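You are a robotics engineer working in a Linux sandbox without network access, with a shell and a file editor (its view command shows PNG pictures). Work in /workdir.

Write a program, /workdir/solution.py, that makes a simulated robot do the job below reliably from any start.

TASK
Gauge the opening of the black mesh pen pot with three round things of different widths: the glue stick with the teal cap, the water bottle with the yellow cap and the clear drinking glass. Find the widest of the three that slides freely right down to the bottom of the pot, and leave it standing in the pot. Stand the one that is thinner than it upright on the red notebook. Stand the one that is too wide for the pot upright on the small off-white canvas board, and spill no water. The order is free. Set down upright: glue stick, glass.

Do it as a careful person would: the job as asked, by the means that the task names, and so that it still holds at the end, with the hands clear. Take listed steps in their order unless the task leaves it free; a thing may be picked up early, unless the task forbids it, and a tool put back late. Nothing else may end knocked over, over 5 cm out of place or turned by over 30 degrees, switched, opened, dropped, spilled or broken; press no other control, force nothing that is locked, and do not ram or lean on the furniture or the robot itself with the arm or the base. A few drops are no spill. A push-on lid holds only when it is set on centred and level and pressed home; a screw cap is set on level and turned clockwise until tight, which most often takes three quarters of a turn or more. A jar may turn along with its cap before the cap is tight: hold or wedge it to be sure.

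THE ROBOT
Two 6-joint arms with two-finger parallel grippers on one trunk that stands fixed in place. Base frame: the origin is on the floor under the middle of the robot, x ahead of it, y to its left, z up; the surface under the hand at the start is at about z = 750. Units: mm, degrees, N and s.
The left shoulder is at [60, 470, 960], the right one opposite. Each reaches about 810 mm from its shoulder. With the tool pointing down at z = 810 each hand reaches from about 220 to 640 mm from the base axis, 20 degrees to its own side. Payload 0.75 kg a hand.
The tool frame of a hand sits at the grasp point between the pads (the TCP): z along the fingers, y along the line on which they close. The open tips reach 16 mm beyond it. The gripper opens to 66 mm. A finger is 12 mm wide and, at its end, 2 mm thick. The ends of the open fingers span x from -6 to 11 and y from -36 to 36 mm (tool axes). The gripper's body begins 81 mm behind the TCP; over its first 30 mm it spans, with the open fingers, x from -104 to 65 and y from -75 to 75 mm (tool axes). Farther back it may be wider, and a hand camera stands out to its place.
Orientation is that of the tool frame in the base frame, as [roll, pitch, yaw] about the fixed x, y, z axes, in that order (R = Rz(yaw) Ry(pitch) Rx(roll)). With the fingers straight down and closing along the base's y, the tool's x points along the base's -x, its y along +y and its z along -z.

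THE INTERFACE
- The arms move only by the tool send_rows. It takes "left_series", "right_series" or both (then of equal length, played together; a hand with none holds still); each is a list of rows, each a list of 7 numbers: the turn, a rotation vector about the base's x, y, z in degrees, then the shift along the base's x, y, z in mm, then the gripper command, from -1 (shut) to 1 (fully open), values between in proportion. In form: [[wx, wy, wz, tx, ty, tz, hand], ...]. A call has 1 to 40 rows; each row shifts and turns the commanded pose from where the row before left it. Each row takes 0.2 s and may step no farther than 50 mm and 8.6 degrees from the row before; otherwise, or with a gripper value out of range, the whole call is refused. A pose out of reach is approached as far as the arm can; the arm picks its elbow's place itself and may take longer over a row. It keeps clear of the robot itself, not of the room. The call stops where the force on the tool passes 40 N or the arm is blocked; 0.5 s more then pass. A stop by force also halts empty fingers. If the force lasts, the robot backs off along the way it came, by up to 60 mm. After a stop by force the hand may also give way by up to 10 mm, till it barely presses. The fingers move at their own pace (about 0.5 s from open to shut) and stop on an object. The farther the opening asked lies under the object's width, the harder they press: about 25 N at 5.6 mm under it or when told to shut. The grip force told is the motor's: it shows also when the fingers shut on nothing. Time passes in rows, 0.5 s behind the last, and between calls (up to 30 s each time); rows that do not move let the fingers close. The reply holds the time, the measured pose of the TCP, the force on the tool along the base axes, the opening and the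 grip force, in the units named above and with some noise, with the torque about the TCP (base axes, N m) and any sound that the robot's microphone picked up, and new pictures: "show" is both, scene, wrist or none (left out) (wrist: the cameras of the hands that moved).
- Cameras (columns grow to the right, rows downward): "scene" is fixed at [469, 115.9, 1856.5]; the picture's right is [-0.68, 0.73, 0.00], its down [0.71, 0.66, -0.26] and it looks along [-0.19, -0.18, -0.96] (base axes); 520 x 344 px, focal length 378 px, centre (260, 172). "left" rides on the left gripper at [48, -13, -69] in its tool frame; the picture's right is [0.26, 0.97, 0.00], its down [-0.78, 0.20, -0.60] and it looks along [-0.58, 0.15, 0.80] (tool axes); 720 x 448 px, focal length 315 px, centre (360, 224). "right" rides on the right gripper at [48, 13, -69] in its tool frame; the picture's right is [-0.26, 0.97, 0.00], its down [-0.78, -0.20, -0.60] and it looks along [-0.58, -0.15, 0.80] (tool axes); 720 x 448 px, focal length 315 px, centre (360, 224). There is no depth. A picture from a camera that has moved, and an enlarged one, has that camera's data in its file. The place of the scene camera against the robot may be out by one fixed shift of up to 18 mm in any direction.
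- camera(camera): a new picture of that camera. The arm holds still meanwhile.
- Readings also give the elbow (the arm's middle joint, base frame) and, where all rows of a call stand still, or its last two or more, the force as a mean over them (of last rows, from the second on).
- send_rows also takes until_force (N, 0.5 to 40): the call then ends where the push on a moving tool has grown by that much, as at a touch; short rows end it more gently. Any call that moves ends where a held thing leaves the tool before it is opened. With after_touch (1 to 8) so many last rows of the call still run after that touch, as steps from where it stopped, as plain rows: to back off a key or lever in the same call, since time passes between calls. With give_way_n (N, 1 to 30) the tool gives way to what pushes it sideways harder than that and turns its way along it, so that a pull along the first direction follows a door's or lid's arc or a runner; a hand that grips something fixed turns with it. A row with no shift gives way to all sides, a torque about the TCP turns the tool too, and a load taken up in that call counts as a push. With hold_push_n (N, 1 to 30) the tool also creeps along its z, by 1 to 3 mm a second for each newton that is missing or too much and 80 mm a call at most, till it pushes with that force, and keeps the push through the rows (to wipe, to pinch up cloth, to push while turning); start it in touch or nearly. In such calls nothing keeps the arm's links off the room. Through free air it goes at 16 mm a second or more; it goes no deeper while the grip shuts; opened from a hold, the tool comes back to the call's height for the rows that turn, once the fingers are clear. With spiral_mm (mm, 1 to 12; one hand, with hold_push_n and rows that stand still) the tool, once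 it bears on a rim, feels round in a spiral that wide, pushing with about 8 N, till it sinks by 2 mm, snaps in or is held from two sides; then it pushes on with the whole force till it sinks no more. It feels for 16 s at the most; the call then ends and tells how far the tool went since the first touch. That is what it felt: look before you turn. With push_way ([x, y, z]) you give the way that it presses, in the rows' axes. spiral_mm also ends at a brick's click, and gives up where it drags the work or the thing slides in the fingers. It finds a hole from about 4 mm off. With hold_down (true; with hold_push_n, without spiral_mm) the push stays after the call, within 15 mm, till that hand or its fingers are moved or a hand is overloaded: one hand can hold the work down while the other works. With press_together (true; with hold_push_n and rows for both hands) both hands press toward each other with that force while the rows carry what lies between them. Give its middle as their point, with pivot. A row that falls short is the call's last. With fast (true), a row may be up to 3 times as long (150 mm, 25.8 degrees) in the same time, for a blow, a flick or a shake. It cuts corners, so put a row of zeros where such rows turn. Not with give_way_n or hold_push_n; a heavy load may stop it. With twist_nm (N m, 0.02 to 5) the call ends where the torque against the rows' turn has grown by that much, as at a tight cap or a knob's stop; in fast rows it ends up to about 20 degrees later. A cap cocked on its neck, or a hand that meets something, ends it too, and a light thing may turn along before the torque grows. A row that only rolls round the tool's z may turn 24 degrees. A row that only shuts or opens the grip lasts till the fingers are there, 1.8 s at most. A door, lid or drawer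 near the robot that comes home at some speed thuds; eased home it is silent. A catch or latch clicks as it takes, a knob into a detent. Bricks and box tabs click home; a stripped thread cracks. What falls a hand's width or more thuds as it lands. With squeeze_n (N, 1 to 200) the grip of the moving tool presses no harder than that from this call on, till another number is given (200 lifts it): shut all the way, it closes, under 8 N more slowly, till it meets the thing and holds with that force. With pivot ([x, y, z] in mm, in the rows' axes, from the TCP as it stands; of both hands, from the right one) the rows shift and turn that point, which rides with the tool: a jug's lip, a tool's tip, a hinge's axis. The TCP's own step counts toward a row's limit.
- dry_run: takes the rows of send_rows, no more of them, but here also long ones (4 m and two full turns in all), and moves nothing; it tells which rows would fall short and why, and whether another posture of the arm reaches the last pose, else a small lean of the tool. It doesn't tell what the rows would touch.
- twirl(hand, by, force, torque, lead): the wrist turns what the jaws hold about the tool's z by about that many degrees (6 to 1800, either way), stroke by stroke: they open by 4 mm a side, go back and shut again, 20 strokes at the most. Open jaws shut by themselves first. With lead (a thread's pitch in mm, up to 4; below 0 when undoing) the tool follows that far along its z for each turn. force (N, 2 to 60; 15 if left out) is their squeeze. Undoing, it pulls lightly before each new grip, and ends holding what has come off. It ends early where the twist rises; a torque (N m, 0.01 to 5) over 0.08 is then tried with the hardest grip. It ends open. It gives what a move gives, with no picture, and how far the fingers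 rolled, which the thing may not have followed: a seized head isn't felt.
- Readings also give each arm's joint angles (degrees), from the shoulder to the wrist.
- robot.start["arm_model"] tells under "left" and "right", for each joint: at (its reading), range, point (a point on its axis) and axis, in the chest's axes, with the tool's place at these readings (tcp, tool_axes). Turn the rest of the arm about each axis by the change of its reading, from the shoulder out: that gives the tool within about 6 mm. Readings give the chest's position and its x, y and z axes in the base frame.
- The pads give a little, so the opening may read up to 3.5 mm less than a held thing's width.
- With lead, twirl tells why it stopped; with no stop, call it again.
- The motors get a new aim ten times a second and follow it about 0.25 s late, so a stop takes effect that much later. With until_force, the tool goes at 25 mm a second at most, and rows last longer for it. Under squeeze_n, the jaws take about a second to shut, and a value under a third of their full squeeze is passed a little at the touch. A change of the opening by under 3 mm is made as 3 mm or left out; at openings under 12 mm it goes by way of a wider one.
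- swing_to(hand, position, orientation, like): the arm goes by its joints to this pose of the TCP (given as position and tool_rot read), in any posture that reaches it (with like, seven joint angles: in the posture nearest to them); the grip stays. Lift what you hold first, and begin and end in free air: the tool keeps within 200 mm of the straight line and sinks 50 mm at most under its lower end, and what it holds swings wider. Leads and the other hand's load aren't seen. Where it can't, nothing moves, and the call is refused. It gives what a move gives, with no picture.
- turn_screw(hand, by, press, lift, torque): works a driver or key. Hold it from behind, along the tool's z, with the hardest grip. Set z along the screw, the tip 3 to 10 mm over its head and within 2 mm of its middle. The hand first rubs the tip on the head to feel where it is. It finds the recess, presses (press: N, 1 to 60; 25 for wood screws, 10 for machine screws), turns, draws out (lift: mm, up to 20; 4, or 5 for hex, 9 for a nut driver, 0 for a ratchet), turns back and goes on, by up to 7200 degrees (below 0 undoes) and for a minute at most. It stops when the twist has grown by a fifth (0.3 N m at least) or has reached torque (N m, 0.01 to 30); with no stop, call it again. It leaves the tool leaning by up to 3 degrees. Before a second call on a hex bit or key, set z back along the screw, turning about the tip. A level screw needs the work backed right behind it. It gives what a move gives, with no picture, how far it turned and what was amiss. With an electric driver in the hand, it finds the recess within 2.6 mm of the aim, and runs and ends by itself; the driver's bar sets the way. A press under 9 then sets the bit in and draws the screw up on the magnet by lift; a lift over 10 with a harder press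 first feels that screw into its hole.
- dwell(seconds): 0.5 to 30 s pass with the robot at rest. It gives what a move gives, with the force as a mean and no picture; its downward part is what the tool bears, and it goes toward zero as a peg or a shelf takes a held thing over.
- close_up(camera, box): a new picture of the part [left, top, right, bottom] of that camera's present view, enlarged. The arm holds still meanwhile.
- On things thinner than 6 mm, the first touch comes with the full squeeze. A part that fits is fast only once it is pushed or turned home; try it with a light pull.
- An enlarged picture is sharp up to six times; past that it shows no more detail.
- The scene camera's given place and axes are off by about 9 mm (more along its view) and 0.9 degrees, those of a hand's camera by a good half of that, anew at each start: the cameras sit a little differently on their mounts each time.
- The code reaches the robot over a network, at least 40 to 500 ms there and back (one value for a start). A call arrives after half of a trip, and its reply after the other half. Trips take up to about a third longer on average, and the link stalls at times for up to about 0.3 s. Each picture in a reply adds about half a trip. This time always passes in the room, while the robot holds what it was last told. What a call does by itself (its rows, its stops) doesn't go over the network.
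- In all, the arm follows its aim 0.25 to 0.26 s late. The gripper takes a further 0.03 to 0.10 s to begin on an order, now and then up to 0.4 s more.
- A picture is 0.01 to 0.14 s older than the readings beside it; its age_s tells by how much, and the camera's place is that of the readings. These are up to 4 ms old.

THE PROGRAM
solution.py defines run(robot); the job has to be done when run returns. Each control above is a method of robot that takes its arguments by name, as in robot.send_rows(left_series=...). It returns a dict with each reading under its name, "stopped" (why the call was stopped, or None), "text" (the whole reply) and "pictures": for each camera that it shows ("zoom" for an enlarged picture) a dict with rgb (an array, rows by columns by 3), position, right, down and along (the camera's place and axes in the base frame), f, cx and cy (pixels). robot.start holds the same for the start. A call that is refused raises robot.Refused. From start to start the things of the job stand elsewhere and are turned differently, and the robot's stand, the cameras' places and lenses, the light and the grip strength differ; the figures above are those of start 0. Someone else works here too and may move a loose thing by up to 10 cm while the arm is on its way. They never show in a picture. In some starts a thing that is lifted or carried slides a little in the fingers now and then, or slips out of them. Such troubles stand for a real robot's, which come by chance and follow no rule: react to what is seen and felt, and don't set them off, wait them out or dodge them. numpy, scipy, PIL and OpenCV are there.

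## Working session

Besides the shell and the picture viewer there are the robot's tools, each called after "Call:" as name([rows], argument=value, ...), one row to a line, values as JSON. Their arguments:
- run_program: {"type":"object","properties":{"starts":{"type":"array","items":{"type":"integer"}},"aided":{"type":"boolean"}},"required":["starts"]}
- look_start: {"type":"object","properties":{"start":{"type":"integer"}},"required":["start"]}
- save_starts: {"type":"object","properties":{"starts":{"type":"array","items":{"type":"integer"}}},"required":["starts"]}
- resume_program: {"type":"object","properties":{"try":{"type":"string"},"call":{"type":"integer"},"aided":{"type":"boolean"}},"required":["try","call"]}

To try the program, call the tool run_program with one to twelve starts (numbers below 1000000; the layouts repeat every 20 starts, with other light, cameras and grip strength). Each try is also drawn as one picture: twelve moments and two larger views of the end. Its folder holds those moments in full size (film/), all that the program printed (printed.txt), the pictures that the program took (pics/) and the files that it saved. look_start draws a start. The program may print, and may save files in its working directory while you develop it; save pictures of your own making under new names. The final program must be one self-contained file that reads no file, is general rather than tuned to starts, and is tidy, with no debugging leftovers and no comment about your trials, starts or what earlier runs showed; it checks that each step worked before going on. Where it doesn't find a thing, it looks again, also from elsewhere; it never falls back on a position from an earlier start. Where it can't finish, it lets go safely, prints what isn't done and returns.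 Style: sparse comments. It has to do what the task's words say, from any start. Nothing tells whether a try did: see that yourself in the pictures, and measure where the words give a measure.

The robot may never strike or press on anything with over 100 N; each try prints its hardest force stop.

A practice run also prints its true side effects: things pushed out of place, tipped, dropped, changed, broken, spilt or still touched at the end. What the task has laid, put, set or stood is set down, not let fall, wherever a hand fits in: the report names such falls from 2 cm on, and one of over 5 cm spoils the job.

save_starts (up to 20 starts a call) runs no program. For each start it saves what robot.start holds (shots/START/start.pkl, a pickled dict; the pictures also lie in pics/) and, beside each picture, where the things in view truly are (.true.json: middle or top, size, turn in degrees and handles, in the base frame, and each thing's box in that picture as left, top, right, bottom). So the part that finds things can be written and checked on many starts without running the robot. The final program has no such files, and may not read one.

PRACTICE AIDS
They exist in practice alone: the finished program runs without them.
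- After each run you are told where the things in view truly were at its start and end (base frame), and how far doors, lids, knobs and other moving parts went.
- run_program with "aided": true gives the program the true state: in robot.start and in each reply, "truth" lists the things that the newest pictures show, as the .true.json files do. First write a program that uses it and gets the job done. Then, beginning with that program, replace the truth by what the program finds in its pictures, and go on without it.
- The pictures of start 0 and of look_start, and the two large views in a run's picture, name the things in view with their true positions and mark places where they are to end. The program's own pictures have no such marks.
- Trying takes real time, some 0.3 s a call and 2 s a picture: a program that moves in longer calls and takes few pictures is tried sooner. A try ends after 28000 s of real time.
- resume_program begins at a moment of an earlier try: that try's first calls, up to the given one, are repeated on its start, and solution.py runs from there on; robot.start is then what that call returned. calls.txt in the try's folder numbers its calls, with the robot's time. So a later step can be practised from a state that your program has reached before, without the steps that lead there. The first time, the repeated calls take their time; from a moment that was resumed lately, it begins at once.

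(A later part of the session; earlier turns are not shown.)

```bash
cd /workdir && ls -la . src dev && wc -l src/*.py dev/*.py && cat src/a_head.py src/b_arm.py
```

```text
.:
total 92
drwxr-xr-x  9 agent agent  4096 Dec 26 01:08 .
drwxr-xr-x 22 root  root   4096 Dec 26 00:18 ..
-rw-r--r--  1 agent agent  1749 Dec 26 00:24 camerr.py
drwxr-xr-x  2 agent agent  4096 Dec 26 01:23 dev
drwxr-xr-x  2 agent agent  4096 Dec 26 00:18 pics
drwxr-xr-x 33 agent agent  4096 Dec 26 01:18 runs
drwxr-xr-x 22 agent agent  4096 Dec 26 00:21 shots
-rw-r--r--  1 agent agent 47307 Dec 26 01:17 solution.py
drwxr-xr-x  2 agent agent  4096 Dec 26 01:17 src
drwxr-xr-x  3 agent agent  4096 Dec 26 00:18 start0
-rw-r--r--  1 agent agent  1033 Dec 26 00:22 tab.py
drwxr-xr-x  2 agent agent  4096 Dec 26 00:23 v

dev:
total 112
drwxr-xr-x 2 agent agent 4096 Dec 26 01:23 .
drwxr-xr-x 9 agent agent 4096 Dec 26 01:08 ..
-rw-r--r-- 1 agent agent 1853 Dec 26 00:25 e1.py
-rw-r--r-- 1 agent agent  801 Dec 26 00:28 e2.py
-rw-r--r-- 1 agent agent 1685 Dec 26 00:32 e3.py
-rw-r--r-- 1 agent agent 2119 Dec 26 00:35 e3b.py
-rw-r--r-- 1 agent agent  931 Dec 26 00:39 e4.py
-rw-r--r-- 1 agent agent 4382 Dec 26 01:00 e5.py
-rw-r--r-- 1 agent agent 1837 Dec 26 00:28 fitm.py
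-rw-r--r-- 1 agent agent 1584 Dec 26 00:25 kin.py
-rw-r--r-- 1 agent agent 3470 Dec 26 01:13 log.py
-rw-r--r-- 1 agent agent 2001 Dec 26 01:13 off.py
-rw-r--r-- 1 agent agent 5217 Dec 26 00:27 sfm.py
-rwxr-xr-x 1 agent agent  282 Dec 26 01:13 sum.sh
-rw-r--r-- 1 agent agent  569 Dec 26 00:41 t1.py
-rw-r--r-- 1 agent agent  557 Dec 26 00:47 t2.py
-rw-r--r-- 1 agent agent 1513 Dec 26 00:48 t3.py
-rw-r--r-- 1 agent agent 1370 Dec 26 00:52 t4.py
-rw-r--r-- 1 agent agent  808 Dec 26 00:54 t5.py
-rw-r--r-- 1 agent agent 1005 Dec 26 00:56 t6.py
-rw-r--r-- 1 agent agent  729 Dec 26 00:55 t7.py
-rw-r--r-- 1 agent agent  851 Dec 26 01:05 t8.py
-rw-r--r-- 1 agent agent  860 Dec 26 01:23 t9.py
-rw-r--r-- 1 agent agent  121 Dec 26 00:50 v1.py
-rw-r--r-- 1 agent agent  453 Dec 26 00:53 v2.py
-rw-r--r-- 1 agent agent  236 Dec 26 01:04 v3.py

src:
total 60
drwxr-xr-x 2 agent agent 4096 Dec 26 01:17 .
drwxr-xr-x 9 agent agent 4096 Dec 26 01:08 ..
-rw-r--r-- 1 agent agent 2499 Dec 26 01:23 a_head.py
-rw-r--r-- 1 agent agent 6940 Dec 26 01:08 b_arm.py
-rw-r--r-- 1 agent agent 8715 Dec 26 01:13 c_map.py
-rw-r--r-- 1 agent agent 9653 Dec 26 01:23 d_find.py
-rw-r--r-- 1 agent agent 8037 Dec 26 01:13 e_cell.py
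-rw-r--r-- 1 agent agent 8068 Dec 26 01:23 f_job.py
   98 src/a_head.py
  132 src/b_arm.py
  183 src/c_map.py
  189 src/d_find.py
  162 src/e_cell.py
  193 src/f_job.py
   22 dev/e1.py
   11 dev/e2.py
   28 dev/e3.py
   36 dev/e3b.py
   14 dev/e4.py
   55 dev/e5.py
   29 dev/fitm.py
   31 dev/kin.py
   68 dev/log.py
   43 dev/off.py
   82 dev/sfm.py
    7 dev/t1.py
   13 dev/t2.py
   23 dev/t3.py
   21 dev/t4.py
   12 dev/t5.py
   17 dev/t6.py
   14 dev/t7.py
   14 dev/t8.py
   14 dev/t9.py
    4 dev/v1.py
   11 dev/v2.py
    4 dev/v3.py
 1530 total
"""Gauge the pen pot: bottle into the pot, glue stick onto the notebook, glass onto the canvas board.

The hand cameras first map the desk, which also calibrates both arms. Units: mm, degrees, N.
"""
from collections import namedtuple
from functools import cached_property
from itertools import product

import cv2
import numpy as np
from scipy import ndimage, optimize
from scipy.sparse import csgraph
from scipy.spatial import distance
from scipy.spatial.transform import Rotation

DESK = 750.0
UP = np.array([0.0, 0.0, 1.0])
JAWS = 66.0
AREA = np.array([[150, -620], [700, 620]])
SIDES = {"left": 1, "right": -1}


class Trouble(Exception):
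    """A step did not work."""


def rot(vector):
    return cv2.Rodrigues(np.radians(np.asarray(vector, float)))[0]


def rotvec(matrix):
    return Rotation.from_matrix(matrix).as_rotvec(degrees=True)


def norm(v):
    return np.linalg.norm(v, axis=-1)


def unit(v):
    return v / np.maximum(norm(v), 1e-9)[..., None]


def within(point, area):
    return np.all((point[:2] > area[0]) & (point[:2] < area[1]))


def around(point, reach):
    return np.array([point[:2] - reach, point[:2] + reach])


def at(xy, z):
    return np.array([xy[0], xy[1], z], float)


def heading(azimuth):
    return np.array([np.cos(np.radians(azimuth)), np.sin(np.radians(azimuth))])


def bearing(v):
    return np.degrees(np.arctan2(v[1], v[0]))


def turn_between(a, b, axis):
    a, b = a - axis * (a @ axis), b - axis * (b @ axis)
    return np.degrees(np.arctan2(np.cross(a, b) @ axis, a @ b))


def tool(azimuth, tilt=0.0):
    """Fingers down, then raised by tilt toward the azimuth; the jaws close across it."""
    return rot([0, 0, azimuth]) @ rot([0, -tilt, 0]) @ np.diag([-1.0, 1.0, -1.0])


def between(a, b, share):
    return a[0] + share * (b[0] - a[0]), rot(share * rotvec(b[1] @ a[1].T)) @ a[1]


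def span(a, b):
    """Distance between two poses, with a degree of turn counted as 5 mm."""
    return max(norm(a[0] - b[0]), 5 * norm(rotvec(a[1] @ b[1].T)))


def skew(v):
    return np.cross(np.eye(3), v[..., None, :])


def blur(image, sigma):
    return cv2.GaussianBlur(image, (0, 0), sigma)


def lattice(across, low, high):
    return np.array(list(product(range(-across, across + 1), range(-across, across + 1), range(low, high + 1))), float)


def grid(low, high, pitch, z):
    x, y = np.meshgrid(np.arange(low[0], high[0], pitch), np.arange(low[1], high[1], pitch), indexing="ij")
    return np.dstack([x, y, np.full(x.shape, float(z))])


class Arm:
    """Kinematics of one arm, with the errors between its readings and its true pose."""

    JOINTS = [0, 1, 3, 4, 5, 6]
    # Joint offsets, sag of shoulder, elbow and wrist, base shift, camera turn, camera shift.
    SPREAD = np.array([0.8, 0.4, 0.4, 2.5, 2, 2.5] + [0.2, 0.2, 0.4] + [0.4] * 3 + [0.5] * 3 + [7.0] * 3)
    SLACK = np.array([0.1, 1.0, 0.5, 0.15, 0.15, 0.15])
    FINGER = np.array([[2, 2, 10, 6], [2, 4, -4, 10], [3, 8, -22, 15], [3, 14, -45, 21], [3, 17, -68, 26]])
    BODY = np.array([[x, y, -98, 20] for x in (-86, -53, -20, 14, 47) for y in (-57, -28, 0, 28, 57)]
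                    + [[0, y, -135, 45] for y in (-30, 30)] + [[0, 0, -170, 45]])

    def __init__(self, side, start):
        model = start["arm_model"][side]
        chest, origin = np.array(start["chest axes"]).T, np.array(start["chest position"])
        self.side, self.sign = side, SIDES[side]
        self.range = np.array(model["range"])[self.JOINTS]
        self.points = np.array(model["point"])[self.JOINTS] @ chest.T + origin
        self.axes = unit(np.array(model["axis"])[self.JOINTS] @ chest.T)
        self.tcp = chest @ model["tcp"] + origin
        self.frame = Rotation.from_matrix(chest @ np.array(model["tool_axes"]).T).as_matrix()
        self.tcp, self.frame, self.points, self.axes = self.chain(-np.array(model["at"])[self.JOINTS])
        self.shoulder = self.points[1]
        self.error = np.zeros(len(self.SPREAD))
        self.grip, self.load, self.slack = 1.0, None, np.zeros(6)
        self.read(start)
        p, R = self.chain(self.q)[:2]
        picture = start["pictures"][side]
        self.mount = R.T @ (picture["position"] - p), R.T @ camera_axes(picture)

    def read(self, reply):
        self.opening = reply[self.side + "_opening"]
        self.force = np.array(reply[self.side + "_force"])
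        q = np.array(reply[self.side + "_joint angles"])[self.JOINTS]
        p, _, points, axes = self.chain(q)
        J = np.radians(np.cross(axes, p - points)).T
        self.q = q + J.T @ np.linalg.solve(J @ J.T + 9 * np.eye(3), reply[self.side + "_position"] - p)

    def chain(self, q):
        R, t, points, axes = np.eye(3), np.zeros(3), [], []
        for point, axis, angle in zip(self.points, self.axes, q):
            points.append(R @ point + t)
            axes.append(R @ axis)
            R = R @ rot(axis * angle)
            t = points[-1] - R @ point
        return R @ self.tcp + t, R @ self.frame, np.array(points), np.array(axes)

    def offsets(self, q, error):
        p, _, points, axes = self.chain(q)
        lever = -np.cross(axes, (p + points[4]) / 2 - points)[:, 2]
        offsets = error[:6].copy()
        offsets[[1, 2, 4]] += error[6:9] * lever[[1, 2, 4]] / [400, 300, 100]
        return offsets

    def pose(self, q=None, error=None):
        q = self.q if q is None else q
        error = self.error if error is None else error
        p, R = self.chain(q + self.offsets(q, error))[:2]
        return p + error[9:12], R

    def lens(self, error=None):
        error = self.error if error is None else error
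        return self.mount[0] + error[15:18], rot(error[12:15]) @ self.mount[1]

    def camera(self, q=None, error=None):
        p, R = self.pose(q, error)
        place, axes = self.lens(error)
        return p + R @ place, R @ axes

    def solve(self, p, R, bend=1, spare=10):
        """Joint readings for a true pose, with the wrist bent down (1) or up (-1); None if too near a limit."""
        shoulder, elbow, wrist = self.points[[1, 2, 4]]
        a = self.axes
        goal = p - self.error[9:12] + R @ self.frame.T @ (wrist - self.tcp) - shoulder
        upper, fore = elbow - shoulder, wrist - elbow
        cosine = (goal @ goal - upper @ upper - fore @ fore) / (2 * norm(upper) * norm(fore))
        if abs(cosine) > 0.985 - 0.005 * spare:
            return None
        q = np.zeros(6)
        q[0] = turn_between(np.cross(a[1], UP), goal, a[0])
        q[2] = np.degrees(np.arccos(cosine)) - turn_between(upper, fore, a[2])
        q[1] = turn_between(upper + rot(a[2] * q[2]) @ fore, rot(-a[0] * q[0]) @ goal, a[1])
        rest = (rot(a[0] * q[0]) @ rot(a[1] * q[1]) @ rot(a[2] * q[2])).T @ R @ self.frame.T
        hinge = bend * unit(np.cross(a[3], rest @ a[5] * np.sign(a[3] @ a[5])))
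        q[3] = turn_between(a[4], hinge, a[3])
        q[4] = turn_between(a[5], rest @ a[5], hinge)
        q[5] = turn_between(a[4], (rot(a[3] * q[3]) @ rot(a[4] * q[4])).T @ rest @ a[4], a[5])
        q -= self.offsets(q, self.error)
        inside = np.all((q > self.range[:, 0] + 1 + spare) & (q < self.range[:, 1] - 1 - spare))
        return q if inside and bend * q[4] > 10 + spare else None

    def line(self, a, b):
        """Joint readings along the straight way between two poses; None if the arm cannot follow it."""
        shares = np.linspace(0, 1, int(span(a, b) / 25) + 2)
        path = [self.solve(*between(a, b, share), self.bend, 0) for share in shares]
        if any(q is None for q in path) or abs(np.diff(path, axis=0)).max() > 25:
            return None
        return path

    def rows(self, path, step):
        """Rows along a path of joint readings; they ease in and out and take up the joints' slack."""
        poses = [self.chain(q)[:2] for q in path]
        marks = np.cumsum([0] + [span(a, b) + 1e-6 for a, b in zip(poses, poses[1:])])
        share = np.linspace(0, 1, int(1.6 * marks[-1] / step) + 3)
        joints = np.array([np.interp(marks[-1] * (1 - np.cos(np.pi * share)) / 2, marks, column)
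                           for column in np.transpose(path)]).T
        aims = [joints[0] + self.slack]
        for i, q in enumerate(joints):
            ahead = joints[min(i + 5, len(joints) - 1)] - joints[max(i - 1, 0)]
            wanted = np.where(abs(ahead) > 0.15, np.sign(ahead) * self.SLACK, self.slack)
            rate = 0.5 if i else 2.5
            self.slack = self.slack + np.clip(wanted - self.slack, -rate, rate)
            aims.append(q + self.slack)
        poses = [self.chain(q)[:2] for q in aims]
        return [[float(x) for x in (*rotvec(B @ A.T), *(b - a), self.grip)]
                for (a, A), (b, B) in zip(poses, poses[1:])] + self.still(1)

    def still(self, count):
        return [[0.0] * 6 + [float(self.grip)]] * count

    @property
    def bend(self):
        return 1 if self.q[4] > 0 else -1

    def balls(self, q, opening=None):
        """Middles and radii of balls that cover the hand and the arm."""
        p, R, points, _ = self.chain(q + self.offsets(q, self.error))
        fingers = [self.FINGER * [1, side, 1, 1] + [0, side * (opening or self.opening) / 2, 0, 0] for side in (1, -1)]
        hand = np.vstack([*fingers, self.BODY, [48, -13 * self.sign, -72, 30]])
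        links = [np.c_[np.linspace(points[i], points[j], 6), np.full(6, 50)] for i, j in ((1, 2), (2, 4))]
        return np.vstack([np.c_[hand[:, :3] @ R.T + p, hand[:, 3]], *links])
```

```bash
cd /workdir && cat src/c_map.py src/d_find.py
```

```text
def camera_axes(picture):
    return Rotation.from_matrix(np.c_[picture["right"], picture["down"], picture["along"]]).as_matrix()


class View:
    """A hand camera's picture and the best known pose of that camera."""

    FINGER = np.array([[x, y, z] for z, xs, ys in ((18, (-7, 8), (-1, 4)), (-55, (-26, 33), (-1, 34)))
                       for x in xs for y in ys], float)

    def __init__(self, picture, arm):
        self.rgb, self.f = picture["rgb"], picture["f"]
        self.centre = np.array([picture["cx"], picture["cy"]]) - 0.5
        self.arm, self.q, self.opening = arm, arm.q.copy(), arm.opening
        self.P, self.R = arm.camera()

    def project(self, X):
        local = (X - self.P) @ self.R
        return self.f * local[..., :2] / np.maximum(local[..., 2:], 1.0) + self.centre

    def cast(self, uv, z):
        ray = np.concatenate([(uv - self.centre) / self.f, np.ones(uv.shape[:-1] + (1,))], -1) @ self.R.T
        return self.P + ray * ((z - self.P[2]) / np.minimum(ray[..., 2:], -0.05))

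    def sample(self, image, X):
        uv = self.project(X).astype(np.float32)
        flat = uv.reshape(-1, uv.shape[-2], 2)
        return cv2.remap(image, flat, None, cv2.INTER_LINEAR).reshape(uv.shape[:-1] + image.shape[2:])

    @cached_property
    def clear(self):
        """1 where the hand's own fingers do not hide the room."""
        place, axes = self.arm.lens()
        mask = np.ones(self.rgb.shape[:2], np.uint8)
        for side in (1, -1):
            local = ((self.FINGER + [0, self.opening / 2, 0]) * [1, side, 1] - place) @ axes
            uv = self.f * local[:, :2] / np.maximum(local[:, 2:], 3.0) + self.centre
            cv2.fillConvexPoly(mask, cv2.convexHull(uv.astype(np.int32)), 0)
        return cv2.erode(mask, np.ones((5, 5)), borderValue=0).astype(np.float32)

    @cached_property
    def shade(self):
        grey = cv2.cvtColor(self.rgb, cv2.COLOR_RGB2GRAY).astype(np.float32)
        return np.log(blur(grey, 0.6) + 12)

    @cached_property
    def features(self):
        """Pixels, descriptors and sizes of the desk's features, found in a view from straight above."""
        pitch = np.clip((self.P[2] - DESK) / 300, 0.9, 1.3)
        X = grid((150, -750), (900, 750), pitch, DESK)
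        near = (norm(X - self.P) < 3 * (self.P[2] - DESK)) & ((X - self.P) @ self.R[:, 2] > 50)
        inside = self.sample(np.ones_like(self.shade), X) * near
        plan = self.sample(self.shade, X) * near
        detail = (plan - inside * blur(plan, 14) / np.maximum(blur(inside, 14), 1e-3))
        image = (128 + 110 * np.tanh(4 * detail)).astype(np.uint8)
        sift = cv2.SIFT_create(4000, contrastThreshold=0.015)
        keys = sift.detect(image, cv2.erode((inside > 0.99).astype(np.uint8), np.ones((9, 9))))
        keys = list({k.pt: cv2.KeyPoint(*k.pt, k.size, 0, k.response, k.octave) for k in keys}.values())
        if len(keys) < 12:
            return np.zeros((0, 2)), np.zeros((0, 128), np.float32), np.zeros(0)
        keys, words = sift.compute(image, keys)
        spots = X[0, 0] + pitch * np.array([(k.pt[1] - 0.25, k.pt[0] - 0.25, 0) for k in keys])
        sizes = pitch * np.array([k.size for k in keys])
        return self.project(spots), np.sqrt(words / np.maximum(words.sum(1, keepdims=True), 1)), sizes


def match(a, b):
    """Pairs of features that show the same spot of the desk in two views."""
    (ua, wa, sa), (ub, wb, sb) = a.features, b.features
    if min(len(ua), len(ub)) < 12:
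        return []
    xa, xb = a.cast(ua, DESK)[:, :2], b.cast(ub, DESK)[:, :2]
    likeness = wa @ wb.T * (distance.cdist(xa, xb) < 110)
    i, j = np.arange(len(ua)), likeness.argmax(1)
    best, mutual = likeness[i, j], likeness.argmax(0)[j] == i
    likeness[i, j] = 0
    good = mutual & (best > 0.85) & (1 - best < 0.7 * (1 - likeness.max(1)))
    good &= (abs(np.log(sa / sb[j])) < 0.4) & (norm(ua - ub[j]) > 3)
    i, j = i[good], j[good]
    if len(i) < 15:
        return []
    inliers = cv2.findHomography(xa[i], xb[j], cv2.RANSAC, 3.0)[1]
    if inliers is None or inliers.sum() < 15:
        return []
    return np.c_[i, j][inliers.ravel() > 0]


def reprojection(X, P, R, f, seen):
    """Pixel errors, with their derivatives by the camera's pose and by the points."""
    offset = X - P
    local = np.einsum("nji,nj->ni", R, offset)
    depth = np.maximum(local[:, 2:], 20.0)
    D = np.concatenate([np.eye(2) * np.ones((len(X), 1, 1)), -(local[:, :2] / depth)[..., None]], 2)
    by_point = D * (f / depth)[..., None] @ R.transpose(0, 2, 1)
    by_pose = np.concatenate([np.radians(by_point @ skew(offset)), -by_point], 2)
    return f * local[:, :2] / depth - seen, by_pose, by_point


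def pose_gap(a, b):
    return np.r_[rotvec(a[1] @ b[1].T), a[0] - b[0]]


class DeskMap:
    """Feature points of the desk, adjusted together with the views and the arms' errors."""

    PLAY = np.array([0.2] * 3 + [0.8] * 3)

    def __init__(self, views, arms):
        self.views, self.arms = views, arms
        tracks = self.tracks()
        if len(tracks) < 80:
            raise Trouble("the cameras see too little of the desk")
        self.owner = np.array([k for k, track in enumerate(tracks) for _ in track])
        self.seer = np.array([v for track in tracks for v, _ in track])
        self.uv = np.array([views[v].features[0][i] for track in tracks for v, i in track])
        self.X = np.array([np.mean([views[v].cast(views[v].features[0][i], DESK) for v, i in track], 0)
                           for track in tracks])
        for step in range(25):
            self.adjust(max(1.0, 30 * 0.7 ** step))

    def tracks(self):
        parent = {}

        def root(x):
            while parent.setdefault(x, x) != x:
                x = parent[x]
            return x

        for a, view in enumerate(self.views):
            for b in range(a):
                for i, j in match(view, self.views[b]):
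                    parent[root((a, i))] = root((b, j))
        groups = {}
        for x in list(parent):
            groups.setdefault(root(x), []).append(x)
        return [g for g in groups.values() if len({v for v, _ in g}) == len(g) > 2]

    def adjust(self, scale):
        views, seer, owner = self.views, self.seer, self.owner
        n, m, k = len(views), len(self.X), len(Arm.SPREAD)
        P, R, centre = (np.array([getattr(v, name) for v in views])[seer] for name in ("P", "R", "centre"))
        f = np.array([[v.f] for v in views])[seer]
        miss, by_pose, by_point = reprojection(self.X[owner], P, R, f, self.uv - centre)
        weight = (4 / (1 + (norm(miss) / scale) ** 2))[:, None, None]
        pose_t, point_t = weight * by_pose.transpose(0, 2, 1), weight * by_point.transpose(0, 2, 1)
        B, b = np.tile(np.eye(3) * 1e-4, (m, 1, 1)), np.zeros((m, 3))
        np.add.at(B, owner, point_t @ by_point)
        np.add.at(b, owner, -(point_t @ miss[..., None])[..., 0])
        height = self.X[:, 2] - DESK
        flat = 0.25 / (1 + (height / max(1.5, scale)) ** 2) ** 2
        B[:, 2, 2] += flat
        b[:, 2] -= flat * height
        W = np.zeros((n, m, 6, 3))
        W[seer, owner] = pose_t @ by_point
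        inverse = np.linalg.inv(B)
        Y, W = (x.transpose(0, 2, 1, 3).reshape(6 * n, 3 * m) for x in (W @ inverse, W))
        H, g = np.zeros((6 * n + 2 * k,) * 2), np.zeros(6 * n + 2 * k)
        H[:6 * n, :6 * n], g[:6 * n] = -Y @ W.T, -Y @ b.ravel()
        slots = {arm: slice(6 * n + k * i, 6 * n + k * (i + 1)) for i, arm in enumerate(self.arms)}
        for i, view in enumerate(views):
            own, mine, arm = slice(6 * i, 6 * i + 6), seer == i, view.arm
            H[own, own] += (pose_t[mine] @ by_pose[mine]).sum(0)
            g[own] -= (pose_t[mine] @ miss[mine][..., None]).sum(0)[:, 0]
            model = arm.camera(view.q)
            J = np.zeros((6, len(g)))
            J[:, own] = np.eye(6)
            J[:, slots[arm]] = -10 * np.array(
                [pose_gap(arm.camera(view.q, arm.error + 0.1 * e), model) for e in np.eye(k)]).T
            J, gap = J / self.PLAY[:, None], pose_gap((view.P, view.R), model) / self.PLAY
            trust = 1 / (1 + gap @ gap / 16)
            H += trust * J.T @ J
            g -= trust * J.T @ gap
        for arm, slot in slots.items():
            H[slot, slot] += np.diag(Arm.SPREAD ** -2)
            g[slot] -= arm.error / Arm.SPREAD ** 2
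        step = np.linalg.solve(H, g)
        self.X += (inverse @ (b - (W.T @ step[:6 * n]).reshape(m, 3))[..., None])[..., 0]
        for view, change in zip(views, step[:6 * n].reshape(n, 6)):
            view.P, view.R = view.P + change[3:], rot(change[:3]) @ view.R
        for arm, slot in slots.items():
            arm.error = arm.error + step[slot]


COLOURS = {  # hue and its tolerance, least saturation, least value
    "yellow": (24, 7, 110, 80), "teal": (89, 11, 70, 40), "red": (1, 8, 85, 90),
    "green": (60, 18, 80, 40), "white": (0, 90, 0, 140)}
COMPASS = heading(np.arange(0, 360, 10)).T


def colour_mask(view, colour):
    hue, tolerance, saturation, value = COLOURS[colour]
    h, s, v = cv2.split(cv2.cvtColor(blur(view.rgb, 0.7), cv2.COLOR_RGB2HSV).astype(np.float32))
    vivid = s < 60 if colour == "white" else s > saturation
    return ((abs((h - hue + 90) % 180 - 90) <= tolerance) & vivid & (v > value)) * view.clear


def outlines(view, colour):
    """For each patch of a colour, how far it extends in each direction; NaN where it is cut off."""
    mask = cv2.morphologyEx(colour_mask(view, colour).astype(np.uint8), cv2.MORPH_CLOSE, np.ones((3, 3)))
    _, labels, stats, _ = cv2.connectedComponentsWithStats(mask)
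    inside = cv2.erode(view.clear, np.ones((5, 5)), borderValue=0)
    found = []
    for label in 1 + np.flatnonzero(stats[1:, 4] > 40):
        pixels = cv2.convexHull(np.argwhere(labels == label)[:, ::-1].astype(np.int32))[:, 0]
        extent = pixels @ COMPASS.T
        u, v = pixels[extent.argmax(0)].T
        found.append(np.where(inside[v, u] > 0, extent.max(0) + 0.3, np.nan))
    return [outline for outline in found if np.isfinite(outline).sum() > 14]


def circle(middle, radius, axis=UP):
    across = unit(np.cross(axis, np.eye(3)[abs(axis).argmin()]))
    return middle + radius * COMPASS @ [across, np.cross(axis, across)]


def outline_gap(view, outline, points):
    """How far, in mm, the outline of some points lies from one that was seen."""
    depth = max((points.mean(0) - view.P) @ view.R[:, 2], 1.0)
    gap = (view.project(points) @ COMPASS.T).max(0) - outline
    return gap[np.isfinite(outline)] * max(depth, 30) / view.f


class Thing:
    """Something on the desk; its foot is the middle of its underside."""

    def __init__(self, name, radius, height):
        self.name, self.radius, self.height = name, radius, height
        self.foot, self.axis = None, UP

    @property
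    def top(self):
        return self.foot + self.height * self.axis

    def distance(self, points):
        along = (points - self.foot) @ self.axis
        beyond = np.c_[norm(points - self.foot - along[:, None] * self.axis) - self.radius,
                       abs(along - self.height / 2) - self.height / 2]
        return norm(np.maximum(beyond, 0)) + np.minimum(beyond.max(1), 0)

    def refind(self, view, guess, shifts):
        """The foot, among some shifts of a guess, that fits a near view best; None if none fits."""
        score = self.evidence(view, guess, shifts)
        best = np.argmax(score * (1 - 0.0008 * norm(shifts) ** 2))
        self.debug = shifts[best], score[best]
        return guess + shifts[best] if score[best] > self.sure else None


class Capped(Thing):
    """Found by its coloured cap."""

    sure = 0.09

    def __init__(self, name, radius, height, colour, cap_radius, cap_height):
        super().__init__(name, radius, height)
        self.colour, self.cap_radius, self.cap_height = colour, cap_radius, cap_height

    def cap(self, foot, axis=UP):
        return np.vstack([circle(foot + axis * (self.height - drop), self.cap_radius, axis)
                          for drop in (0, self.cap_height)])

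    def find(self, views):
        seen = [(view, outline) for view in views for outline in outlines(view, self.colour)]
        most, best = 0, None
        for (view, outline), level in product(seen, (DESK + 1, DESK + 13)):
            known = np.isfinite(outline)
            middle = np.linalg.lstsq(np.c_[COMPASS, np.ones(len(COMPASS))][known], outline[known])[0][:2]
            foot = at(view.cast(middle, level + self.height - self.cap_height / 2), level)
            gaps = np.array([np.mean(abs(outline_gap(*pair, self.cap(foot)))) for pair in seen])
            support = np.maximum(3 - gaps, 0).sum()
            if within(foot, AREA) and support > most and np.sum(gaps < 3) > 1:
                most, best = support, ([pair for pair, gap in zip(seen, gaps) if gap < 3], foot)
        if best is None:
            return None
        seen, guess = best
        return optimize.least_squares(lambda foot: np.concatenate(
            [outline_gap(*pair, self.cap(foot)) for pair in seen] + [(foot - guess)[2:]]), guess, loss="cauchy").x

    def evidence(self, view, guess, shifts):
        """The mean step in colour across the cap's edges."""
        red, green, blue = cv2.split(blur(view.rgb.astype(np.float32), 1))
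        tint = (np.minimum(green, blue) - red) / (green + 20) if self.colour == "teal" else (
            np.minimum(red, green) - blue) / (red + 20)
        toward, r, low = unit(at(view.P - guess, 0)), self.cap_radius - 0.3, self.height - self.cap_height
        edges = [((0, side * r, z), (0, side, 0)) for side in (1, -1) for z in np.linspace(low + 1, self.height - 3, 10)]
        for way in heading(np.arange(-55, 56, 10)).T:
            edges.append((at(r * way, low), -UP))
            above = view.P[2] > guess[2] + self.height
            edges.append((at(-r * way, self.height), at(-0.7 * way, 0.7)) if above else (at(r * way, self.height - 1), UP))
        points, outward = np.array(edges).transpose(1, 0, 2) @ [toward, np.cross(UP, toward), UP]
        X, tint = guess + points + shifts[:, None], np.clip(tint, 0, 0.6)
        return np.mean(view.sample(tint, X - outward) - view.sample(tint, X + outward), 1)


class Vessel(Thing):
    """Found by its rim; the glass looks paler than the desk and the pot does not."""

    sure = 0.2

    def __init__(self, name, radius, height, pale):
        super().__init__(name, radius, height)
        self.pale = pale

    def score(self, views, X, radius):
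        """Evidence for a circular line round each point of a grid."""
        along = across = cover = 0
        for view in views:
            plan = blur(view.sample(view.shade, X), 1.3)
            shown = view.sample(view.clear, X) * (norm(X - view.P) < 2.2 * (view.P[2] - X[0, 0, 2]))
            xx, yy, xy = (cv2.Sobel(plan, cv2.CV_32F, *order) / 4 for order in ((0, 2), (2, 0), (1, 1)))
            gain = shown * np.tanh((xx + yy) / 0.005) / (np.hypot(xx - yy, 2 * xy) + 0.015)
            along, across, cover = along + (xx - yy) * gain, across + 2 * xy * gain, cover + shown
        spots = grid((-45, -45), (46, 46), 1, 0)
        ring, angle = np.exp(-(norm(spots) - radius) ** 2 / 1.3), 2 * np.arctan2(spots[..., 1], spots[..., 0])
        along, across, cover = (cv2.filter2D(image, -1, weight * ring / ring.sum(), borderType=0) for image, weight
                                in ((along, np.cos(angle)), (across, np.sin(angle)), (cover, 1)))
        return (along + across) / (cover + 0.5)

    def paleness(self, views, foot):
        body = np.vstack([circle(foot + 35 * UP, r) for r in (8, 16, 24)])
        desk = np.vstack([circle(foot, r) for r in (50, 70, 90)])
        steps = []
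        for view in views:
            shown = view.sample(view.clear, desk) > 0.5
            if view.sample(view.clear, body).min() > 0.5 and shown.mean() > 0.3:
                steps.append(np.median(view.sample(view.shade, body))
                             - np.percentile(view.sample(view.shade, desk)[shown], 35))
        return np.median(steps) if steps else np.nan

    def find(self, views):
        X = grid(AREA[0] - 48, AREA[1] + 48, 1, DESK + self.height - 1.5)
        score = self.score(views, X, self.radius - 1.5)
        peaks = np.argwhere((score == ndimage.maximum_filter(score, 61)) & (score > 0.2))
        for i, j in sorted(peaks, key=lambda peak: -score[tuple(peak)]):
            near = np.s_[max(i - 2, 0):i + 3, max(j - 2, 0):j + 3]
            weight = np.maximum(score[near] - 0.7 * score[i, j], 0)
            foot = at(np.tensordot(weight, X[near], 2) / weight.sum(), DESK)
            if within(foot, AREA) and (self.paleness(views, foot) > 0.18) == self.pale:
                return foot
        return None

    def evidence(self, view, guess, shifts):
        result = np.zeros(len(shifts))
        for rise in np.unique(shifts[:, 2]):
            X = grid(*around(guess, 70), 1, guess[2] + rise + self.height - 1.5)
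            level = shifts[:, 2] == rise
            result[level] = self.score([view], X, self.radius - 1.5)[tuple(np.rint(shifts[level, :2] + 70).astype(int).T)]
        return result


class Flat(Thing):
    """A rectangle of one colour that lies on the desk."""

    def __init__(self, name, size, height, colour):
        super().__init__(name, min(size) / 2, height)
        self.size, self.colour = np.array(size), colour

    def find(self, views):
        X = grid(AREA[0] - 100, AREA[1] + 100, 4, DESK + self.height)
        votes = cover = 0
        for view in views:
            shown = view.sample(view.clear, X) * (norm(X - view.P) < 2.2 * (view.P[2] - DESK))
            votes, cover = votes + shown * (2 * view.sample(colour_mask(view, self.colour), X) - 1), cover + shown
        votes, spots, best = votes / np.maximum(cover, 1), grid((-160,) * 2, (161,) * 2, 4, 0), 0
        for turn in range(0, 180, 5):
            beyond = (abs(spots @ rot([0, 0, turn]))[..., :2] - self.size / 2).max(-1)
            face, margin = beyond < 0, (beyond > 0) & (beyond < 16)
            score = cv2.filter2D(votes, -1, (face / face.sum() - margin / margin.sum()) / 2, borderType=0)
            if score.max() > best:
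                best, foot = score.max(), at(X[np.unravel_index(score.argmax(), score.shape)], DESK)
        return foot if best > 0.5 and within(foot, AREA) else None
```

```bash
cd /workdir && cat src/e_cell.py
```

```text
class Cell:
    """The robot, what it knows of the desk, and its moves."""

    # Views of the left hand: TCP, azimuth and tilt. The right hand mirrors them in another order.
    TOUR = [(320, 400, 1100, 0, -5), (430, 400, 1080, -80, -15), (430, 260, 1080, -110, 10), (370, 210, 1090, -55, 0),
            (320, 80, 1080, -40, -3), (290, 130, 1090, -5, 5), (400, 150, 1070, 55, -15), (300, 300, 1070, -20, 20)]

    def __init__(self, robot, things):
        self.robot, self.things, self.map = robot, things, None
        self.arms = [Arm(side, robot.start) for side in SIDES]
        self.random = np.random.default_rng(0)

    def call(self, control, **arguments):
        reply = getattr(self.robot, control)(**arguments)
        if "left_position" in reply:
            for arm in self.arms:
                arm.read(reply)
        return reply

    def play(self, rows, **options):
        count = max(map(len, rows.values()))
        rows = {arm.side + "_series": series + arm.still(count - len(series)) for arm, series in rows.items()}
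        for first in range(0, count, 40):
            part = {name: series[first:first + 40] for name, series in rows.items()}
            stopped = self.call("send_rows", **part, **options)["stopped"]
            if stopped:
                raise Trouble(f"a move was stopped ({stopped})")

    def other(self, arm):
        return self.arms[arm is self.arms[0]]

    def clearance(self, arm, q, ignore=(), opening=None):
        """Least distance from the arm, and from what it holds, to anything else."""
        balls = arm.balls(q, opening)
        gaps = [balls[:, 2] - balls[:, 3] - DESK - 12,
                np.maximum(balls[:, 0] - 205, balls[:, 2] - 835) - balls[:, 3],
                np.maximum(550 - balls[:, 0], 1185 - balls[:, 2]) - balls[:, 3] + 999 * (abs(balls[:, 1]) > 220)]
        if arm.load:
            thing, foot, axis = arm.load
            p, R = arm.pose(q)
            ends = [p + R @ (foot + axis * s) for s in (thing.radius / 2, thing.height - thing.radius / 2)]
            balls, ignore = np.vstack([balls, np.c_[np.linspace(*ends, 7), np.full(7, thing.radius)]]), (*ignore, thing)
        gaps += [thing.distance(balls[:, :3]) - balls[:, 3] for thing in self.solids() if thing not in ignore]
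        others = self.other(arm).balls(self.other(arm).q)
        gaps.append((distance.cdist(balls[:, :3], others[:, :3]) - others[:, 3]).min(1) - balls[:, 3] - 15)
        return min(gap.min() for gap in gaps)

    def route(self, arm, goal, level=False, margin=40):
        """Poses that lead to the goal clear of everything; level ones keep their height and tilt."""
        start, end = arm.pose(), arm.solve(*goal, arm.bend, 0)
        if end is None:
            raise Trouble("a pose is out of reach")
        ends = [(arm.chain(q)[0], self.clearance(arm, q) - 3) for q in (arm.q, end)]

        def free(path):
            return path is not None and all(self.clearance(arm, q) > min(
                margin, *(room + 0.25 * norm(arm.chain(q)[0] - p) for p, room in ends)) for q in path)

        nodes, checked = [start, goal], {}
        for count in (0, 60, 200, 500):
            for _ in range(count):
                p, R = between(start, goal, self.random.choice([0, 0.5, 1]))
                shift, turn = self.random.normal(0, 80, 3), self.random.normal(0, 14, 3)
                node = p + at(shift, 0 if level else abs(shift[2]) * 1.4), rot(turn * (UP if level else 1)) @ R
                q = arm.solve(*node, arm.bend)
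                if q is not None and free([q]):
                    nodes.append(node)
            places = [np.r_[p, 80 * R.ravel()] for p, R in nodes]
            costs = distance.cdist(places, places) + 40
            for _ in range(250):
                for (i, j), good in checked.items():
                    costs[i, j] *= good
                    costs[j, i] *= good
                before, way = csgraph.dijkstra(costs, indices=1, return_predecessors=True)[1], [0]
                while way[-1] > 1 or len(way) == 1:
                    way.append(before[way[-1]])
                if way[-1] < 0:
                    break
                for i, j in zip(way, way[1:]):
                    if (i, j) not in checked:
                        checked[i, j] = free(arm.line(nodes[i], nodes[j]))
                    if not checked[i, j]:
                        break
                else:
                    return [nodes[i] for i in way[1:]]
        raise Trouble("there is no free way")

    def glide(self, arm, goal, step=15, **options):
        path = arm.line(arm.pose(), goal)
        if path is None:
            raise Trouble("a pose is out of reach")
        self.play({arm: arm.rows(path, step)}, **options)

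    def settle(self, arm, goal, within=1.5):
        """Close the gap that sag and friction leave."""
        for _ in range(8):
            p, R = arm.pose()
            if max(norm((p - goal[0]) * [1, 1, 0.6]), 2 * norm(rotvec(R @ goal[1].T))) < within:
                break
            self.glide(arm, goal)

    def travel(self, arm, goal, within=8):
        for pose in self.route(arm, goal):
            self.glide(arm, pose, 30)
            self.settle(arm, pose, 15)
        self.settle(arm, goal, within)

    def flip(self, arm):
        """Bend the wrist the other way, high up at the arm's own side."""
        azimuth = -10 * arm.sign
        poses = {bend: (at(arm.shoulder[:2] + reach * heading(azimuth), 1080), tool(azimuth, tilt))
                 for bend, reach, tilt in ((1, 400, 20), (-1, 560, 95))}
        self.travel(arm, poses[arm.bend], 20)
        q = arm.solve(*poses[-arm.bend], -arm.bend)
        p, R = arm.chain(q)[:2]
        self.call("swing_to", hand=arm.side, position=p.tolist(), like=np.insert(q, 2, 0).tolist(),
                  orientation=Rotation.from_matrix(R).as_euler("xyz", degrees=True).tolist())
        arm.slack = np.zeros(6)
        if abs(arm.q - q).max() > 15:
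            raise Trouble("the wrist did not turn over")

    def jaws(self, arm, opening, **options):
        arm.grip = 2 * opening / JAWS - 1
        self.play({arm: arm.still(3)}, **options)

    def look(self, arm):
        return View(self.call("camera", camera=arm.side)["pictures"][arm.side], arm)

    def vantages(self, arm, target, elevations, reach, ignore=()):
        """Free poses from which the hand's camera has the target in view, by the azimuth of its gaze."""
        place, axes = arm.lens()
        ray, found = axes @ unit(np.array([0, -0.2, 1])), []
        ahead = bearing(target - arm.shoulder)
        for turn in (0, 20, -20, 40, -40, 60, -60, 80, -80):
            for elevation in elevations:
                gaze = tool(ahead + turn, 90 - elevation)[:, 2]
                R = tool(ahead + turn, 90 - elevation - np.degrees(np.arctan2(-ray[0], ray[2])))
                R = rot(UP * turn_between(R @ ray, gaze, UP)) @ R
                pose = target - reach * R @ ray - R @ place, R
                q, sight = arm.solve(*pose), np.linspace(target, target - reach * R @ ray, 15)
                if q is not None and self.clearance(arm, q) > 35 and all(
                        thing.distance(sight).min() > 20 for thing in self.solids() if thing not in ignore):
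                    found.append((turn, pose))
                    break
        return found

    def solids(self):
        return [thing for thing in self.things if thing.foot is not None and not isinstance(thing, Flat)]

    def survey(self):
        views = []
        for stops in zip(range(8), (0, 4, 5, 7, 1, 2, 3, 6)):
            rows = {}
            for arm, (x, y, z, azimuth, tilt) in zip(self.arms, np.take(self.TOUR, stops, 0)):
                q = arm.solve(at((x, y * arm.sign), z), tool(azimuth * arm.sign, tilt), spare=0)
                rows[arm] = arm.rows(np.linspace(arm.q, q, 12), 30) + arm.still(1)
            self.play(rows)
            views += [self.look(arm) for arm in self.arms]
        self.map = self.map or DeskMap(views, self.arms)
        return views
```

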